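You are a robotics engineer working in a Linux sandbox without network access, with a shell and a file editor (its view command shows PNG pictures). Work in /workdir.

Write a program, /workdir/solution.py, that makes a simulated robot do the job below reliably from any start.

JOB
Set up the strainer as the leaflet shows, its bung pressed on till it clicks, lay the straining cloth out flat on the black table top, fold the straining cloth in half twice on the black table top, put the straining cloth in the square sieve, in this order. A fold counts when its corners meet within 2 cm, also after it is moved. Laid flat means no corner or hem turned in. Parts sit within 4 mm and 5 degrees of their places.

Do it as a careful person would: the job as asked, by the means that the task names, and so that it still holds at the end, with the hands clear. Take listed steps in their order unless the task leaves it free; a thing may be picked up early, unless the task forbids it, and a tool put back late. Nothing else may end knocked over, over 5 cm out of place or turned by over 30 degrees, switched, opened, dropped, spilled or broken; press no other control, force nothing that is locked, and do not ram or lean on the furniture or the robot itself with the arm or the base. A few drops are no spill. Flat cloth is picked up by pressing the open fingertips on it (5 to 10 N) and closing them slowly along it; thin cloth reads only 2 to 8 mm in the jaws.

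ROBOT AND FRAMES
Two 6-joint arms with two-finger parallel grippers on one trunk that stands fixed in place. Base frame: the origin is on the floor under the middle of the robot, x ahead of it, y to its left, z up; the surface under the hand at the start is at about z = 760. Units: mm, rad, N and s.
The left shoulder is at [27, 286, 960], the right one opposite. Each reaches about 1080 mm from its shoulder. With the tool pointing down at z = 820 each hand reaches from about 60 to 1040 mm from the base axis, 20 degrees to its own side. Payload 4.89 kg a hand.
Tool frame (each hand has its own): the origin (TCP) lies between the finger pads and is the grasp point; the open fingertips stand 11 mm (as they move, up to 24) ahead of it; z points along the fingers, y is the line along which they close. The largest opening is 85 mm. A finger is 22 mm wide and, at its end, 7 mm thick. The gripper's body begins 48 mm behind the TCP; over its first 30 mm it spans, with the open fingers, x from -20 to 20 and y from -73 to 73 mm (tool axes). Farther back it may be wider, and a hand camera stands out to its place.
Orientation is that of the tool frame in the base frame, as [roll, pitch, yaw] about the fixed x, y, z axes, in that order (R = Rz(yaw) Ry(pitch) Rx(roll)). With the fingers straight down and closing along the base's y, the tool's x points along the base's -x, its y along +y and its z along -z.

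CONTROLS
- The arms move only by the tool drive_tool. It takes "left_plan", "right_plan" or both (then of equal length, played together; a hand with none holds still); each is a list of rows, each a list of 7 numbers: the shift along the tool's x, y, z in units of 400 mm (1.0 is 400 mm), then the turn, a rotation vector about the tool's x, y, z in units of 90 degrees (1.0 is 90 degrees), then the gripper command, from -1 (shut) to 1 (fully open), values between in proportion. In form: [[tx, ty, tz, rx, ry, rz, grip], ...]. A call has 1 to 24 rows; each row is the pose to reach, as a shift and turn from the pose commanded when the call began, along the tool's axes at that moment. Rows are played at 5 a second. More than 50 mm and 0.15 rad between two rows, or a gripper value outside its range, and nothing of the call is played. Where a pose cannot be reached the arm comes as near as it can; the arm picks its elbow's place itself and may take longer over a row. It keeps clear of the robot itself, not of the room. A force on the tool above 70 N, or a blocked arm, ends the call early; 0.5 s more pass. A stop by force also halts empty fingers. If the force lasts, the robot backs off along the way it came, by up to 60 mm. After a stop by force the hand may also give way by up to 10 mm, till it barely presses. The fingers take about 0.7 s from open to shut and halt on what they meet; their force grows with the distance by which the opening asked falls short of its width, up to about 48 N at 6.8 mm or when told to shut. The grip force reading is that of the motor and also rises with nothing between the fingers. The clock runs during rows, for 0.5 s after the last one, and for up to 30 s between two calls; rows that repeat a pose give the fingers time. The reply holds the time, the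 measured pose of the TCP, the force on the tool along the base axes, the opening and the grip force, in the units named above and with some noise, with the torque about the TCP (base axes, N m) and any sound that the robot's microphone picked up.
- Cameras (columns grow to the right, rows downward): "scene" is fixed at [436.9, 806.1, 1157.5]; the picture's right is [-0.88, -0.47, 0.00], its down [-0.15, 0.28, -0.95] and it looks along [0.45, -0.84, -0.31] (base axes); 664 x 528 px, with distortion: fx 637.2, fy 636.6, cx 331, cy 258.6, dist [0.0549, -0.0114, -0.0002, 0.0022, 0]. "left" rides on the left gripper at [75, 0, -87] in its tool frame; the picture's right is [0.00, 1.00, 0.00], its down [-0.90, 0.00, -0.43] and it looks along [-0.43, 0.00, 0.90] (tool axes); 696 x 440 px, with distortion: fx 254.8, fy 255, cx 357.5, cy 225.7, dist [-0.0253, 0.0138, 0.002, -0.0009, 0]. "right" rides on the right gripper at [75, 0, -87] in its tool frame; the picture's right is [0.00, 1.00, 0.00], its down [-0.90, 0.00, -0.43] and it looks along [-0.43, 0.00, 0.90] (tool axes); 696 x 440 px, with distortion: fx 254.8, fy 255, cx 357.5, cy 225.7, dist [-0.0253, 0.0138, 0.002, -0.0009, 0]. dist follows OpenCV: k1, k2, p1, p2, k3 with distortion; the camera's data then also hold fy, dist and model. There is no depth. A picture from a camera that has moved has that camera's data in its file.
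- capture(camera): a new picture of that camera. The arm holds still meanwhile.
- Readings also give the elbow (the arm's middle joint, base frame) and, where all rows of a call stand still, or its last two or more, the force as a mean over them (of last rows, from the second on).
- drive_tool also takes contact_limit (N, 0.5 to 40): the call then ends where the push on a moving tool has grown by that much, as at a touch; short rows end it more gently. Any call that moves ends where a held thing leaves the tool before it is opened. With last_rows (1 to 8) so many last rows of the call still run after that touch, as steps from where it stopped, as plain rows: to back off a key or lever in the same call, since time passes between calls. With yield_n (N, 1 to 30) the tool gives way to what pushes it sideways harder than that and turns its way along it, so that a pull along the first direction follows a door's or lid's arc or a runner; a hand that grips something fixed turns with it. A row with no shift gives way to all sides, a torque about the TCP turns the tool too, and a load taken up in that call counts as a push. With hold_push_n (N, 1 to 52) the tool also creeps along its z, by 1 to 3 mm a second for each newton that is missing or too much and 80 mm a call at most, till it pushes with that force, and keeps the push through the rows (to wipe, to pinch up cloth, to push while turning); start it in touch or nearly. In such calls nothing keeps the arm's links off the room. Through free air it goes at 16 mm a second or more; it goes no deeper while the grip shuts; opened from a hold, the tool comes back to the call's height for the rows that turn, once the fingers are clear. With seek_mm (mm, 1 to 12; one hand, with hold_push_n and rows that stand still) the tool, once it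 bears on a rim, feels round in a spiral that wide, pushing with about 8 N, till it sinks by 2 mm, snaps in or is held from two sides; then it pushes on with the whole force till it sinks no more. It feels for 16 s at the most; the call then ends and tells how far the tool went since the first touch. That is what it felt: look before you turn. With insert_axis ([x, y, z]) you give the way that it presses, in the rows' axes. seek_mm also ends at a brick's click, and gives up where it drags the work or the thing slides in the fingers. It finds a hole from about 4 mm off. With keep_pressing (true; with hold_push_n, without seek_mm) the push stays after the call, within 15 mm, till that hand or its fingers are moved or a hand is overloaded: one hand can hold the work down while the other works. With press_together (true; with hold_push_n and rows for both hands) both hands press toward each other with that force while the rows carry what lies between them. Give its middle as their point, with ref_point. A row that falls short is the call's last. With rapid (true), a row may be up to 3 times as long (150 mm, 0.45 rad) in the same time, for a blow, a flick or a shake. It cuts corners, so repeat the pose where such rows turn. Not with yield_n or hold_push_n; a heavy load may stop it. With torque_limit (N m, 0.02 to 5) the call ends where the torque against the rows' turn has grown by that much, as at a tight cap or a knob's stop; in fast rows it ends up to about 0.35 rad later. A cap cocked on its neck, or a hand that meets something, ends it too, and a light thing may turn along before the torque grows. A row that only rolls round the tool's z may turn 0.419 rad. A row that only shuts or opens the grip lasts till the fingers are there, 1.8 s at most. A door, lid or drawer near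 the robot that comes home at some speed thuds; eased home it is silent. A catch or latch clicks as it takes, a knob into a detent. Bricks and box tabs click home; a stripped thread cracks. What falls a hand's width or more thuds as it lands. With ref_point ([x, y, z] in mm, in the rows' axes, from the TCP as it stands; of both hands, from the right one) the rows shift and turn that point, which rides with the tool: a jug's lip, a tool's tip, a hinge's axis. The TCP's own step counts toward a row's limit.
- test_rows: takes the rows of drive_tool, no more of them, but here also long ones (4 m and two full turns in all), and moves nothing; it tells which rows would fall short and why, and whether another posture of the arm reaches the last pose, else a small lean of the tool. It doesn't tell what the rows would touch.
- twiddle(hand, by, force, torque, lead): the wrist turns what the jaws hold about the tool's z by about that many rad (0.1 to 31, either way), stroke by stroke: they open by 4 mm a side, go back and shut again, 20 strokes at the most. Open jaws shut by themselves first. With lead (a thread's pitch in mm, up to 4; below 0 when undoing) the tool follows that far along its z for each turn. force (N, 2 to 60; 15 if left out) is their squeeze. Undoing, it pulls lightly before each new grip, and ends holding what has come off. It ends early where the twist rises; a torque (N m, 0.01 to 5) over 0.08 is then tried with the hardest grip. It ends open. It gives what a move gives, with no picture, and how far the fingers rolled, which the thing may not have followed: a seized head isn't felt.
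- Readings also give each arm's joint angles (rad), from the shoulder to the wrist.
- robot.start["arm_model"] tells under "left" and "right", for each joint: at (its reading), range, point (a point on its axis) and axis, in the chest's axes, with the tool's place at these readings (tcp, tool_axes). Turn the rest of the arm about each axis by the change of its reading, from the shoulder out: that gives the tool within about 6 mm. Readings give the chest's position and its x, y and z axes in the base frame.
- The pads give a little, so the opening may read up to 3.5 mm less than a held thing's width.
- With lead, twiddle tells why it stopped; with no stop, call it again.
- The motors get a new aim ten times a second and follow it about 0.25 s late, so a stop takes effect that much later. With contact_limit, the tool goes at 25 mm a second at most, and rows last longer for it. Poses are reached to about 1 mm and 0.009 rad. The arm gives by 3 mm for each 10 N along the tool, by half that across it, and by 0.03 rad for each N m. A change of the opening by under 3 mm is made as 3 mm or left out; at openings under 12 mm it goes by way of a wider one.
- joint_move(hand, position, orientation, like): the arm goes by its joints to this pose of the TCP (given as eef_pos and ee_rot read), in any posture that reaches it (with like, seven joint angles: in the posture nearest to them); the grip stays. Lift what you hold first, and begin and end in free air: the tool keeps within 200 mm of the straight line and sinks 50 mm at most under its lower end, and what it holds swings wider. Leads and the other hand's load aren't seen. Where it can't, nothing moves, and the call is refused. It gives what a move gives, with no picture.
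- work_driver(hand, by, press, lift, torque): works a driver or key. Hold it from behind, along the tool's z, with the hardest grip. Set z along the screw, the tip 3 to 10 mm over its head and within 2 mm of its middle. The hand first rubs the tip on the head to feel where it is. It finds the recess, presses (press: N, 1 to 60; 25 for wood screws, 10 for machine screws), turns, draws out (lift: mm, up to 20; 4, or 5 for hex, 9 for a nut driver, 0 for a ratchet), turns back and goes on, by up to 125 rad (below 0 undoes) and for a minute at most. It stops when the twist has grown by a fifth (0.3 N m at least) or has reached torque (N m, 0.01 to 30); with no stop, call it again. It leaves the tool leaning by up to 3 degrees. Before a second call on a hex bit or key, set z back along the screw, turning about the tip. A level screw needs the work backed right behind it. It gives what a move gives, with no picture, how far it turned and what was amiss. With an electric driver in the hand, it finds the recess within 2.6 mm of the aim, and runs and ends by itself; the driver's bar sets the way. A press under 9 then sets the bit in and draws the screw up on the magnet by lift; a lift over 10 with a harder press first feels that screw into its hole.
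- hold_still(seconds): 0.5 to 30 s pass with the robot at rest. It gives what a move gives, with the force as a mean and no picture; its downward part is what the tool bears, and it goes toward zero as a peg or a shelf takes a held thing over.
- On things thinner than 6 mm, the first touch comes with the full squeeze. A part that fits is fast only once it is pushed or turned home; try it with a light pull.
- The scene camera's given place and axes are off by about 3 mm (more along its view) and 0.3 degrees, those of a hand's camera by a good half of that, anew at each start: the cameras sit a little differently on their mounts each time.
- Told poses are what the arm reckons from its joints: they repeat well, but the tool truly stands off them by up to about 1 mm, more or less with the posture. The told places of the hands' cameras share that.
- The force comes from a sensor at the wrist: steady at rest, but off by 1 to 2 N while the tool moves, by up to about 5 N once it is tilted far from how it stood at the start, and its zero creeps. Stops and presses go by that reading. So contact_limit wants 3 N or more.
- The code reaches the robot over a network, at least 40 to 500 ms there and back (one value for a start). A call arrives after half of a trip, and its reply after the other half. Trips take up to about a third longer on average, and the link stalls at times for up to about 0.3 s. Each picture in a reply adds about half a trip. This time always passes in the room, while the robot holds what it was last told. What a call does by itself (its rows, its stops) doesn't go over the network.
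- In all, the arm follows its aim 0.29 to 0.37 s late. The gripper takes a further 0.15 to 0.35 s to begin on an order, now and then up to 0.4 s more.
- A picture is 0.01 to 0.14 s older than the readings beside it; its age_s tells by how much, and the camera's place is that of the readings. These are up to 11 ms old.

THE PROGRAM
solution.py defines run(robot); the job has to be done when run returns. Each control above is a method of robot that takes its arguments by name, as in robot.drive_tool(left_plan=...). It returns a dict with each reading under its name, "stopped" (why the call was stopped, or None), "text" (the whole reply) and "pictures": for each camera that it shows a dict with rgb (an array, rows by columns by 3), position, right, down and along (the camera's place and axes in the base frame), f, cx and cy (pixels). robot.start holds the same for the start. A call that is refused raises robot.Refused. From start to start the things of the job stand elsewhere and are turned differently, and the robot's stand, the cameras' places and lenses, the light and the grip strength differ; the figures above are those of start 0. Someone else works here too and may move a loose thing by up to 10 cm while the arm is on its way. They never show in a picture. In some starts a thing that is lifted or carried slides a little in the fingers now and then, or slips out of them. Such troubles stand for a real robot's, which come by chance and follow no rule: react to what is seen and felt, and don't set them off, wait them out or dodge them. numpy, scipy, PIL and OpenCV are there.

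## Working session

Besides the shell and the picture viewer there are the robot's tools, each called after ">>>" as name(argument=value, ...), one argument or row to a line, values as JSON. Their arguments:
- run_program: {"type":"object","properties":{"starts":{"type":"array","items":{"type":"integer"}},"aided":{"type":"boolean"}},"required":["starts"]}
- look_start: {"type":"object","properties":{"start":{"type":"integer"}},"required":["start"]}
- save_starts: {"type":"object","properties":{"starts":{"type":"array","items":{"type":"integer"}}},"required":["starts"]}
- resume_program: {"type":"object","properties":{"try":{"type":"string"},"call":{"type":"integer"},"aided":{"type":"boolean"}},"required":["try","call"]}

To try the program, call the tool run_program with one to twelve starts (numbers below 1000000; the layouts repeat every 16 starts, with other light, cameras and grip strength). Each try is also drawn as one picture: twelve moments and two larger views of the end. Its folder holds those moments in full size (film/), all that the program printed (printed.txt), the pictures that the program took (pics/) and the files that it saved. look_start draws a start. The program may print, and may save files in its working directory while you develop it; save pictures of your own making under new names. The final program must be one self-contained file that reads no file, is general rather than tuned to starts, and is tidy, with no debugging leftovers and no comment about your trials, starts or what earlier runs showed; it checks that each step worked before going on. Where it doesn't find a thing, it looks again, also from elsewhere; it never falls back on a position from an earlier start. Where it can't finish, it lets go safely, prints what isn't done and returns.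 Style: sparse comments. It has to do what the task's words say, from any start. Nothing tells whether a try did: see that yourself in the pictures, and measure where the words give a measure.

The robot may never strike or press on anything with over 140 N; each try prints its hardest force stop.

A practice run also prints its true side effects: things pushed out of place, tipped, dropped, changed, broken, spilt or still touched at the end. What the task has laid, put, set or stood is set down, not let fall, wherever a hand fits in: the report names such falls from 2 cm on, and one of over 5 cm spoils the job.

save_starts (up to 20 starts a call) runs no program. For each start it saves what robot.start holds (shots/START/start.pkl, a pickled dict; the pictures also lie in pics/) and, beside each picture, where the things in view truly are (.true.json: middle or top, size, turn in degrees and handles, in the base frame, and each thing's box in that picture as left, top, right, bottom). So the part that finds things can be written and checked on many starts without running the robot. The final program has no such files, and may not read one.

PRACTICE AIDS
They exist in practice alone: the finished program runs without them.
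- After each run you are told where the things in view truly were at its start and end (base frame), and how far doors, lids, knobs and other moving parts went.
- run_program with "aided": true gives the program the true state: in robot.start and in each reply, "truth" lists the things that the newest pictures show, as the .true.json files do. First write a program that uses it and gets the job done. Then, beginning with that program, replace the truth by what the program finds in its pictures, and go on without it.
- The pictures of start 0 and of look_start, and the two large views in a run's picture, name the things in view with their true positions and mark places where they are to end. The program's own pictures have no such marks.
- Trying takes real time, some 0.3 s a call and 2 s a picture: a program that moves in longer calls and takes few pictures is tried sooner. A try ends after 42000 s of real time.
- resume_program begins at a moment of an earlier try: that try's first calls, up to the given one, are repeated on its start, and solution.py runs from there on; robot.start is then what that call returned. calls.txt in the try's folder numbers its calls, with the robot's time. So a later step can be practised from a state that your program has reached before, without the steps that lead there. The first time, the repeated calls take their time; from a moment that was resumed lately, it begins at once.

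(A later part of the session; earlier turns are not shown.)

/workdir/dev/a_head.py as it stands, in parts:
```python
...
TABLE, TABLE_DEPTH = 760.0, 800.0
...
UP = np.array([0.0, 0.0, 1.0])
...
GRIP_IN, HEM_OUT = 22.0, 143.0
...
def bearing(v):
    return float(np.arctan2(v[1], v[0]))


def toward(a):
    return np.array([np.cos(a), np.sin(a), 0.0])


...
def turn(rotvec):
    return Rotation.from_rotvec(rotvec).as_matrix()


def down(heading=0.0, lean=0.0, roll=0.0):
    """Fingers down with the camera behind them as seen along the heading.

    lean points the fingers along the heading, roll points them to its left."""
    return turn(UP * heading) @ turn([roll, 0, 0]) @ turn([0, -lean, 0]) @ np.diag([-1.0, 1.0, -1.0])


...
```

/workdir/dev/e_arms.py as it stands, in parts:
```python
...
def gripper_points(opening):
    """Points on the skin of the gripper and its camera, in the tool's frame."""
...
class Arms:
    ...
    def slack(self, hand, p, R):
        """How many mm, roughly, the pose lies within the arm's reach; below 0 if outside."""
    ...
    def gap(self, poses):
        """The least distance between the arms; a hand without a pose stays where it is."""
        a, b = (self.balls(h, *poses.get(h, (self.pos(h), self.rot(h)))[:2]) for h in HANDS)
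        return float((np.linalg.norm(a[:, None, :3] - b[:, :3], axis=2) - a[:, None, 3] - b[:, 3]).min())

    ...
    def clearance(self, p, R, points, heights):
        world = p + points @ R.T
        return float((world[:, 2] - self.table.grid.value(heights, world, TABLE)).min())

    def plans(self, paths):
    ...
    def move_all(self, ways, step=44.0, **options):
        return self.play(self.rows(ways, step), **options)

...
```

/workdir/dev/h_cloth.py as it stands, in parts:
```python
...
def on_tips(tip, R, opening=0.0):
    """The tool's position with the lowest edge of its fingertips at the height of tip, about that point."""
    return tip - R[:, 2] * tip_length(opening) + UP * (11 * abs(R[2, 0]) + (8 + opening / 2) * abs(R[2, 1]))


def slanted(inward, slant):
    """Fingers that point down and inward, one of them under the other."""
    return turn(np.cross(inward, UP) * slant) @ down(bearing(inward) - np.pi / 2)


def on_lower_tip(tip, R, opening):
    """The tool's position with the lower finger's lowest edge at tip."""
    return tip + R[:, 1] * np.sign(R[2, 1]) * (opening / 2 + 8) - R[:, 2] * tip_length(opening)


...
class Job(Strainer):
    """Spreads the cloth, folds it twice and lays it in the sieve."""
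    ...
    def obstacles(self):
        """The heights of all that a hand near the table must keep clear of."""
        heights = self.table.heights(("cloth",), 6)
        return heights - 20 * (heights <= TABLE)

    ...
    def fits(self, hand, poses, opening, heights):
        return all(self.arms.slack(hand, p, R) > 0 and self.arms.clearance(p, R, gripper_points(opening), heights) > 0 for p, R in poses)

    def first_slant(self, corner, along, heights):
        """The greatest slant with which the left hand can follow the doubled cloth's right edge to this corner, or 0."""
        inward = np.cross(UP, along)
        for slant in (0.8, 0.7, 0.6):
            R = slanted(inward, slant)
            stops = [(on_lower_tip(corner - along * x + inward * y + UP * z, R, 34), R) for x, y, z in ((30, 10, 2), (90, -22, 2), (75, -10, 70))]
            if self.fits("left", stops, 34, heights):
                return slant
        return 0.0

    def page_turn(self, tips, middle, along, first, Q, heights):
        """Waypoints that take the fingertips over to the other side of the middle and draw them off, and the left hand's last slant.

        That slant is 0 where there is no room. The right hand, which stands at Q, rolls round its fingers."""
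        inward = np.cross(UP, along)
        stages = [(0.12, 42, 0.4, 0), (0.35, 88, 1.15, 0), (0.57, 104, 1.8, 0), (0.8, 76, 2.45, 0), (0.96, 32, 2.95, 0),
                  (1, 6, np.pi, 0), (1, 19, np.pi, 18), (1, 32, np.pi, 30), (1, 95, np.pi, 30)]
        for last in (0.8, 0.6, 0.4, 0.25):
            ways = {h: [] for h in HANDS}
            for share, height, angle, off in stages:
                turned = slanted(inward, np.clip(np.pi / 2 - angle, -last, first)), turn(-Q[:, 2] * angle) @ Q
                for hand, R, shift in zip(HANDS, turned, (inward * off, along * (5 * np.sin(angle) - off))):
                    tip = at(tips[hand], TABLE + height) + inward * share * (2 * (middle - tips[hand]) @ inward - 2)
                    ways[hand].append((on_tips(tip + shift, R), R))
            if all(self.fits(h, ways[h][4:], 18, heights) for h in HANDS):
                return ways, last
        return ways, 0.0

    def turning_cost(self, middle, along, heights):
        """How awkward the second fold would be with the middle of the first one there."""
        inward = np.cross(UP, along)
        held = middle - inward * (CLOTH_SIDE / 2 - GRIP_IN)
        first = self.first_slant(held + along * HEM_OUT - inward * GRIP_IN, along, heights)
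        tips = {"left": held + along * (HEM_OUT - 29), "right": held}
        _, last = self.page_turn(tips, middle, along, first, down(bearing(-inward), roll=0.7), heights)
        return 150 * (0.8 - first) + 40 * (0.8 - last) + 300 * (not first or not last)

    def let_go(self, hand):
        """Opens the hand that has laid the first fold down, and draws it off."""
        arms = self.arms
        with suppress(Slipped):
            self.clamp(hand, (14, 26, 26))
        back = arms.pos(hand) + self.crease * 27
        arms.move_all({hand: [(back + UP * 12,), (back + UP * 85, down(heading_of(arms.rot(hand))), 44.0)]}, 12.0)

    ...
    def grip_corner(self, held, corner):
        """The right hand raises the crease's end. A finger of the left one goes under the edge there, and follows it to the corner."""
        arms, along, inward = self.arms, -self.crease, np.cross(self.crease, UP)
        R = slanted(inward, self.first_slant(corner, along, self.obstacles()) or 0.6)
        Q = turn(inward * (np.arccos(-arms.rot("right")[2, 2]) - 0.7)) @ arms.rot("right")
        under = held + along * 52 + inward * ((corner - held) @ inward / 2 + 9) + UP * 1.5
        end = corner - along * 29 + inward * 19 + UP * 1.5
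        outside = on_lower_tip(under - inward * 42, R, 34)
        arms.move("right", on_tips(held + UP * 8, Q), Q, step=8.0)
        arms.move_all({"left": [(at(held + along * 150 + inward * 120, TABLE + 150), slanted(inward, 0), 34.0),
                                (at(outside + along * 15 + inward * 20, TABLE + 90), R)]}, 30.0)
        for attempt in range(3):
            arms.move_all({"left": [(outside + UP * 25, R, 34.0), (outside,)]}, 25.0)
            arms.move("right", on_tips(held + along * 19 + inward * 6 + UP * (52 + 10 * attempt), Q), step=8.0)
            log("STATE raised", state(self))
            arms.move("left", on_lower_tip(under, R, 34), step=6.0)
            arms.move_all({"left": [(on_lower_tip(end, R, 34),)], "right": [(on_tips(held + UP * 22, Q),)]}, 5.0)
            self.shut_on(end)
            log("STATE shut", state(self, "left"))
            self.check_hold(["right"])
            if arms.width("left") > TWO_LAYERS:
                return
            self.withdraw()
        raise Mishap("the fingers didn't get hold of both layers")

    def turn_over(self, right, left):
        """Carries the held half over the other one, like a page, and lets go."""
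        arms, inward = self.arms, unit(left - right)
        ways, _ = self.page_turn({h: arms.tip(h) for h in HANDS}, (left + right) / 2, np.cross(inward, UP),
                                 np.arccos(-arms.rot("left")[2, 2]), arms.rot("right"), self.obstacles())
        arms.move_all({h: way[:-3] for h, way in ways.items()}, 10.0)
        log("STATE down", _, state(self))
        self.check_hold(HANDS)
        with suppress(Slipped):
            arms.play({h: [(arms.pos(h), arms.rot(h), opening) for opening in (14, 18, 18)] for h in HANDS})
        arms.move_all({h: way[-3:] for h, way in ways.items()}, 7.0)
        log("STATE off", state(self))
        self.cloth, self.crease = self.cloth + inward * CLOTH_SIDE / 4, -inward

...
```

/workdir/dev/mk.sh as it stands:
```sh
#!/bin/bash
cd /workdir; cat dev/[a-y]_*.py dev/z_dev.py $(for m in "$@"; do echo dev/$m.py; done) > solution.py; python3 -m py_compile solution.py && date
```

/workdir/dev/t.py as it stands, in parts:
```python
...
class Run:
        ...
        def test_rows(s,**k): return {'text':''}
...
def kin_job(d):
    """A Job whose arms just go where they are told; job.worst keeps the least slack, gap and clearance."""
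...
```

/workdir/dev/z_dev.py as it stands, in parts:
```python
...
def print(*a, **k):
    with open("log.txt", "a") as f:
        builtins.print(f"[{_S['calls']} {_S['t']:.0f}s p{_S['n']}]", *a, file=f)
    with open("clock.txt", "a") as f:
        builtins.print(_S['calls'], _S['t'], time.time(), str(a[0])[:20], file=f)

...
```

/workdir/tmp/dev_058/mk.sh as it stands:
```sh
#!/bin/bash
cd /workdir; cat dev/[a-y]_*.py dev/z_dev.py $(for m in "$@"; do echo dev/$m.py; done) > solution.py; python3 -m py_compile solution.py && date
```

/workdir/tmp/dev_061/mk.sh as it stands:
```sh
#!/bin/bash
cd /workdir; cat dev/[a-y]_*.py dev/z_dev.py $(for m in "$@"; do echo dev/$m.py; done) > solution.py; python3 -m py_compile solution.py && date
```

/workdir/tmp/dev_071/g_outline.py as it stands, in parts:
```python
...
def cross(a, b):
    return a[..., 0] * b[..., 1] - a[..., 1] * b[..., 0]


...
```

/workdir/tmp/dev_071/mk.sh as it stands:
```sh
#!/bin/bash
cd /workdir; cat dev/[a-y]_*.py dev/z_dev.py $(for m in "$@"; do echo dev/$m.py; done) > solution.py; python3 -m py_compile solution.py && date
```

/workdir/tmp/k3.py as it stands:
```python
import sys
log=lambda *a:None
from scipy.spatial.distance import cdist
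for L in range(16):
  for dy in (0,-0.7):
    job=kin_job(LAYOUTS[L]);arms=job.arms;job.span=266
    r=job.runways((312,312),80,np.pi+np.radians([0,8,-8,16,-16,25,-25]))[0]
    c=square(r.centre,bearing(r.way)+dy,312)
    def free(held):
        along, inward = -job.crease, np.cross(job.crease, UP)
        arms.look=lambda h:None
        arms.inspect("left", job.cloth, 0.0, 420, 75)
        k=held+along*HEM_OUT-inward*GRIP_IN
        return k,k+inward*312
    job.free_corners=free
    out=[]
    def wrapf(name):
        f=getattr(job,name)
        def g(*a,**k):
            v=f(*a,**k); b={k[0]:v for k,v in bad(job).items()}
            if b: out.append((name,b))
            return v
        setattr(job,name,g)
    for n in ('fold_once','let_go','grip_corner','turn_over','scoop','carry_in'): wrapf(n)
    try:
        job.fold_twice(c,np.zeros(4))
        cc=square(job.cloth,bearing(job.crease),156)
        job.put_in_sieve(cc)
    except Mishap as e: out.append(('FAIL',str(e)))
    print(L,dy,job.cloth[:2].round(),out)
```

```bash
cd /workdir && python3 - <<'E'
s=open('dev/h_cloth.py').read()
a=s.index("    def first_slant(self"); b=s.index("    def page_turn(self")
s=s[:a]+'''    def tracing_slants(self, held, corner, along, heights):
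        """The greatest slants, left and right, with which the hands can meet at the doubled cloth's right edge, or None."""
        inward = np.cross(UP, along)
        for right, left in itertools.product((0.7, 0.55, 0.4), (0.8, 0.7, 0.6)):
            R, Q = slanted(inward, left), down(bearing(-inward), roll=right)
            holding = on_tips(held + UP * 22, Q), Q
            stops = [(on_lower_tip(corner - along * x + inward * y + UP * z, R, 34), R) for x, y, z in ((29, 19, 2), (88, -22, 2), (75, -10, 70))]
            if (self.fits("left", stops, 34, heights) and self.fits("right", [holding], 0, heights)
                    and all(self.arms.gap({"left": stop, "right": holding}) > 12 for stop in stops)):
                return left, right
        return None

'''+s[b:]
a=s.index("        first = self.first_slant(held"); b=s.index("    def let_go(self")
s=s[:a]+'''        slants = self.tracing_slants(held, held + along * HEM_OUT - inward * GRIP_IN, along, heights)
        if slants is None:
            return 400
        tips = {"left": held + along * (HEM_OUT - 29), "right": held}
        _, last = self.page_turn(tips, middle, along, slants[0], down(bearing(-inward), roll=slants[1]), heights)
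        return 150 * (0.8 - slants[0]) + 70 * (0.7 - slants[1]) + 40 * (0.8 - last) + 300 * (not last)

'''+s[b:]
a=s.index("        R = slanted(inward, self.first_slant("); b=s.index("        under = held")
s=s[:a]+'''        left, right = self.tracing_slants(held, corner, along, self.obstacles()) or (0.6, 0.55)
        R, Q = slanted(inward, left), down(bearing(-inward), roll=right)
        log("slants", left, right)
'''+s[b:]
open('dev/h_cloth.py','w').write(s)
E
sed -i 's/for dy in (0,-0.7)/for dy in (0,)/' tmp/k3.py; time dev/py < tmp/k3.py | grep -E "^[0-9]|^lay|down|slants" | sed 's/STATE down//;s/None//;s/, (.carry_in., {.clear.: -28})//' | paste - - - - | cut -c1-200
dev/py <<'E'
job=kin_job(LAYOUTS[15]);arms=job.arms
H=job.obstacles()
way=toward(np.pi+np.radians(30));end=np.array([404.,140,760])
for lean in (0.7,0.25):
  for h,s,hd in (('left',1,0),('left',1,np.pi),('right',-1,0)):
    R=turn(np.cross(UP,way)*lean)@down(bearing(-way)-np.pi/2+hd);p=on_tips(end+np.cross(way,UP)*132*s+UP*5,R)
    print(lean,h,hd,round(arms.slack(h,p,R)),[round(arms.clearance(p-way*b+UP*z,R,np.vstack([gripper_points(0),gripper_points(46)]),H)) for b,z in ((0,0),(33,24),(34,34),(97,87),(202,173))])
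E
```

```text
lay [438.  61.] [-1.  0.] 1 0 0.7	slants 0.8 0.7	 0.8 	0 0 [501. 139.] [('let_go', {'slack': -20}), ('grip_corner', {'gap': -1})]
lay [486. 107.] [-0.98 -0.17] 1 3 0.7	slants 0.8 0.7	 0.8 	1 0 [535. 195.] [('let_go', {'slack': -9}), ('grip_corner', {'gap': -1})]
lay [372.  -3.] [-0.94 -0.34] 1 28 0.55	slants 0.8 0.7	 0.6 	2 0 [405.  92.] [('grip_corner', {'gap': -1})]
lay [438.  61.] [-1.  0.] 1 0 0.7	slants 0.8 0.7	 0.8 	3 0 [501. 139.] [('let_go', {'slack': -20}), ('grip_corner', {'gap': -1})]
lay [438.  62.] [-0.98 -0.17] 1 1 0.7	slants 0.8 0.7	 0.8 	4 0 [487. 150.] [('let_go', {'slack': -7}), ('grip_corner', {'gap': -1})]
lay [438.  61.] [-1.  0.] 1 0 0.7	slants 0.8 0.7	 0.8 	5 0 [501. 139.] [('let_go', {'slack': -20}), ('grip_corner', {'gap': -1})]
lay [462. 114.] [-0.94 -0.34] 1 4 0.7	slants 0.8 0.7	 0.8 	6 0 [495. 209.] [('fold_once', {'slack': -3}), ('let_go', {'slack': -16}), ('grip_corner', {'gap': -1})]
lay [342.  20.] [-0.98 -0.17] 1 0 0.7	slants 0.8 0.7	 0.8 	7 0 [391. 108.] [('fold_once', {'slack': -6}), ('let_go', {'slack': -12}), ('grip_corner', {'gap': -1})]
lay [369.  54.] [-0.94 -0.34] 1 8 0.7	slants 0.8 0.7	 0.4 	8 0 [402. 149.] [('fold_once', {'slack': -6}), ('let_go', {'slack': -7}), ('grip_corner', {'gap': -1}), ('turn_over', {'gap': 17})]
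lay [414.  43.] [-1.  0.] 1 0 0.7	slants 0.8 0.7	 0.8 	9 0 [477. 121.] [('fold_once', {'slack': 0}), ('let_go', {'slack': -21}), ('grip_corner', {'gap': -1})]
lay [381.  -3.] [-0.98  0.17] 1 0 0.7	slants 0.8 0.7	 0.6 	10 0 [458.  63.] [('let_go', {'slack': -9}), ('grip_corner', {'gap': -1})]
lay [414.  32.] [-0.98 -0.17] 1 0 0.7	slants 0.8 0.7	 0.8 	11 0 [463. 120.] [('grip_corner', {'gap': -1})]
lay [498.  98.] [-0.98 -0.17] 1 4 0.7	slants 0.8 0.7	 0.8 	12 0 [547. 186.] [('grip_corner', {'gap': -1})]
lay [414.  43.] [-1.  0.] 1 0 0.7	slants 0.8 0.7	 0.8 	13 0 [477. 121.] [('fold_once', {'slack': 0}), ('let_go', {'slack': -21}), ('grip_corner', {'gap': -1})]
lay [432.  28.] [-1.  0.] 1 0 0.7	slants 0.8 0.7	 0.8 	14 0 [495. 106.] [('grip_corner', {'gap': -1})]
lay [423. 126.] [-0.94 -0.34] 1 34 0.25	slants 0.8 0.7	 0.8 	15 0 [456. 221.] [('fold_once', {'slack': -2}), ('let_go', {'slack': -13}), ('grip_corner', {'gap': -1})]
0.7 left 0 -43 [13, 37, 47, 100, 186]
0.7 left 3.141592653589793 -43 [13, 37, 47, 100, 186]
0.7 right 0 152 [13, 37, 47, 100, 186]
0.25 left 0 -26 [22, 46, 56, 109, 195]
0.25 left 3.141592653589793 -26 [22, 46, 56, 109, 193]
0.25 right 0 232 [22, 46, 56, 109, 195]
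real	1m22.537s
user	1m21.380s
sys	0m1.284s
```

```bash
cd /workdir && cat > dev/m20.py <<'E'
def main(robot):
    job = Job(robot); arms = job.arms
    arms.move_all({"left": [(np.array([560., 420, 1100]), down())], "right": [(np.array([480., -100, 1000]), down(-np.pi / 2))]})
    for lean in (0.7, 0.4):
      for y, angle, z in ((-130, 0, 10), (-50, 0, 10), (0, 1.2, 90), (50, 1.8, 104), (120, np.pi, 10), (200, np.pi, 10), (260, np.pi, 10)):
        Q = down(-np.pi / 2, roll=lean); R = turn(-Q[:, 2] * angle) @ Q
        lead = [(on_tips(np.array([480., y, 860]), turn(-Q[:, 2] * a) @ Q), turn(-Q[:, 2] * a) @ Q, 0) for a in (angle / 3, 2 * angle / 3, angle)]
        xs = np.arange(440, 259, -10.0)
        path = lead + [(on_tips(np.array([x, y, TABLE + z]), R), R, 0) for x in xs]
        r = robot._r.test_rows(**arms.plans({"right": path}))
        log(lean, y, r["text"][:260].replace("\n", " "), [round(arms.slack("right", p, R)) for p, R, _ in path[3::6]])
E
dev/mk.sh m20
```

```text
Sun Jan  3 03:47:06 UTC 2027
```

>>> run_program(
  starts=[7],
  aided=true,
)

```text
start 7: the program ran to its end; ended at 5 s after 15 calls; force stops 0; side effects: none; picture: runs/110_start7/film.png
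truly, at the start (base frame, mm): straining pan middle [602.0, 342.0, 790.0], turned -81.0 degrees; support bar middle [398.0, -309.0, 781.0], turned -84.0 degrees; support bar middle [443.0, -303.0, 781.0], turned -84.0 degrees; support bar middle [489.0, -298.0, 781.0], turned -84.0 degrees; square sieve middle [668.0, -323.0, 786.0], turned -39.0 degrees; drain bung middle [465.0, 168.0, 772.0], turned 95.0 degrees; straining cloth middle [624.0, -8.0, 778.0], its own corners [[616.0, -38.0, 761.0], [695.0, -56.0, 770.0], [708.0, 47.0, 761.0], [486.0, 25.0, 761.0]], 33% lying open; black table top top [625.0, 50.0, 760.0], turned 0.0 degrees; square sieve top [668.0, -323.0, 772.0], turned -39.0 degrees; sieve board middle [565.0, -290.0, 768.0], turned -84.0 degrees
truly, at the end (base frame, mm): straining pan middle [602.0, 342.0, 790.0], turned -81.0 degrees; support bar middle [398.0, -309.0, 781.0], turned -84.0 degrees; support bar middle [443.0, -303.0, 781.0], turned -84.0 degrees; support bar middle [489.0, -298.0, 781.0], turned -84.0 degrees; square sieve middle [668.0, -323.0, 786.0], turned -39.0 degrees; drain bung middle [465.0, 168.0, 772.0], turned 95.0 degrees; straining cloth middle [624.0, -8.0, 778.0], its own corners [[616.0, -38.0, 761.0], [695.0, -56.0, 770.0], [708.0, 47.0, 761.0], [486.0, 25.0, 761.0]], 33% lying open; black table top top [625.0, 50.0, 760.0], turned 0.0 degrees; square sieve top [668.0, -323.0, 772.0], turned -39.0 degrees; sieve board middle [565.0, -290.0, 768.0], turned -84.0 degrees; aluminium guide bar middle [650.0, 580.0, 769.0], turned -2.0 degrees
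```

```bash
cd /workdir && cat runs/$(ls runs | tail -1)/log.txt | cut -c1-330
```

```text
[1 3s p0] 0.7 -130 right hand would fall short: row 21, 22 (row 21: the arm would meet the robot's body; short by 8.0 mm and 0.0 rad; no clear posture reaches the last pose from here; it does with the tool turned by [0.0, 0.524, 0.0] rad about the base axes) [53, 17, -12, -30]
[1 3s p0] 0.7 -50 right hand would fall short: row 21, 22 (row 21: the arm would meet the robot's body; short by 8.0 mm and 0.0 rad; no clear posture reaches the last pose from here; it does with the tool turned by [0.0, 0.524, 0.0] rad about the base axes) [120, 90, 67, 53]
[1 3s p0] 0.7 0 every row is in reach [167, 141, 122, 112]
[1 3s p0] 0.7 50 every row is in reach [214, 191, 175, 166]
[1 3s p0] 0.7 120 right hand would fall short: row 21, 22 (row 21: the arm would meet the robot's body; short by 8.0 mm and 0.0 rad; no clear posture reaches the last pose from here; it does with the tool turned by [0.0, 0.524, 0.0] rad about the base axes) [274, 252, 236, 227]
[1 3s p0] 0.7 200 right hand would fall short: row 11, 12, 13, 14, 15, 16, 17, 18, 19, 20, 21, 22 (row 11: the arm would meet the other arm; short by 4.0 mm and 0.0 rad; no clear posture reaches the last pose from here; it does with the tool turned by [0.0, 0.524, 0.0] rad abou [254, 273, 287, 294]
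[1 3s p0] 0.7 260 right hand would fall short: row 8, 9, 10, 11, 12, 13, 14, 15, 16, 17, 18, 19, 20, 21, 22 (row 8: the arm would meet the other arm; short by 6.0 mm and 0.0 rad; no clear posture reaches the last pose from here; it does with the tool turned by [0.279, 0.367, 0. [197, 215, 227, 234]
[1 3s p0] 0.4 -130 every row is in reach [85, 43, 8, -18]
[1 3s p0] 0.4 -50 every row is in reach [148, 113, 84, 64]
[1 3s p0] 0.4 0 every row is in reach [205, 175, 151, 134]
[1 3s p0] 0.4 50 every row is in reach [251, 223, 202, 187]
[1 3s p0] 0.4 120 every row is in reach [296, 270, 250, 236]
[1 3s p0] 0.4 200 right hand would fall short: row 20, 21, 22 (row 20: the arm would meet the other arm; short by 9.0 mm and 0.0 rad; no clear posture reaches the last pose from here; it does with the tool turned by [0.0, 0.262, 0.0] rad about the base axes) [234, 256, 274, 287]
[1 3s p0] 0.4 260 right hand would fall short: row 17, 18, 19, 20, 21, 22 (row 17: the arm would meet the other arm; short by 12.0 mm and 0.0 rad; no clear posture reaches the last pose from here; it does with the tool turned by [0.0, 0.262, 0.0] rad about the base axes) [178, 199, 215, 227]
```

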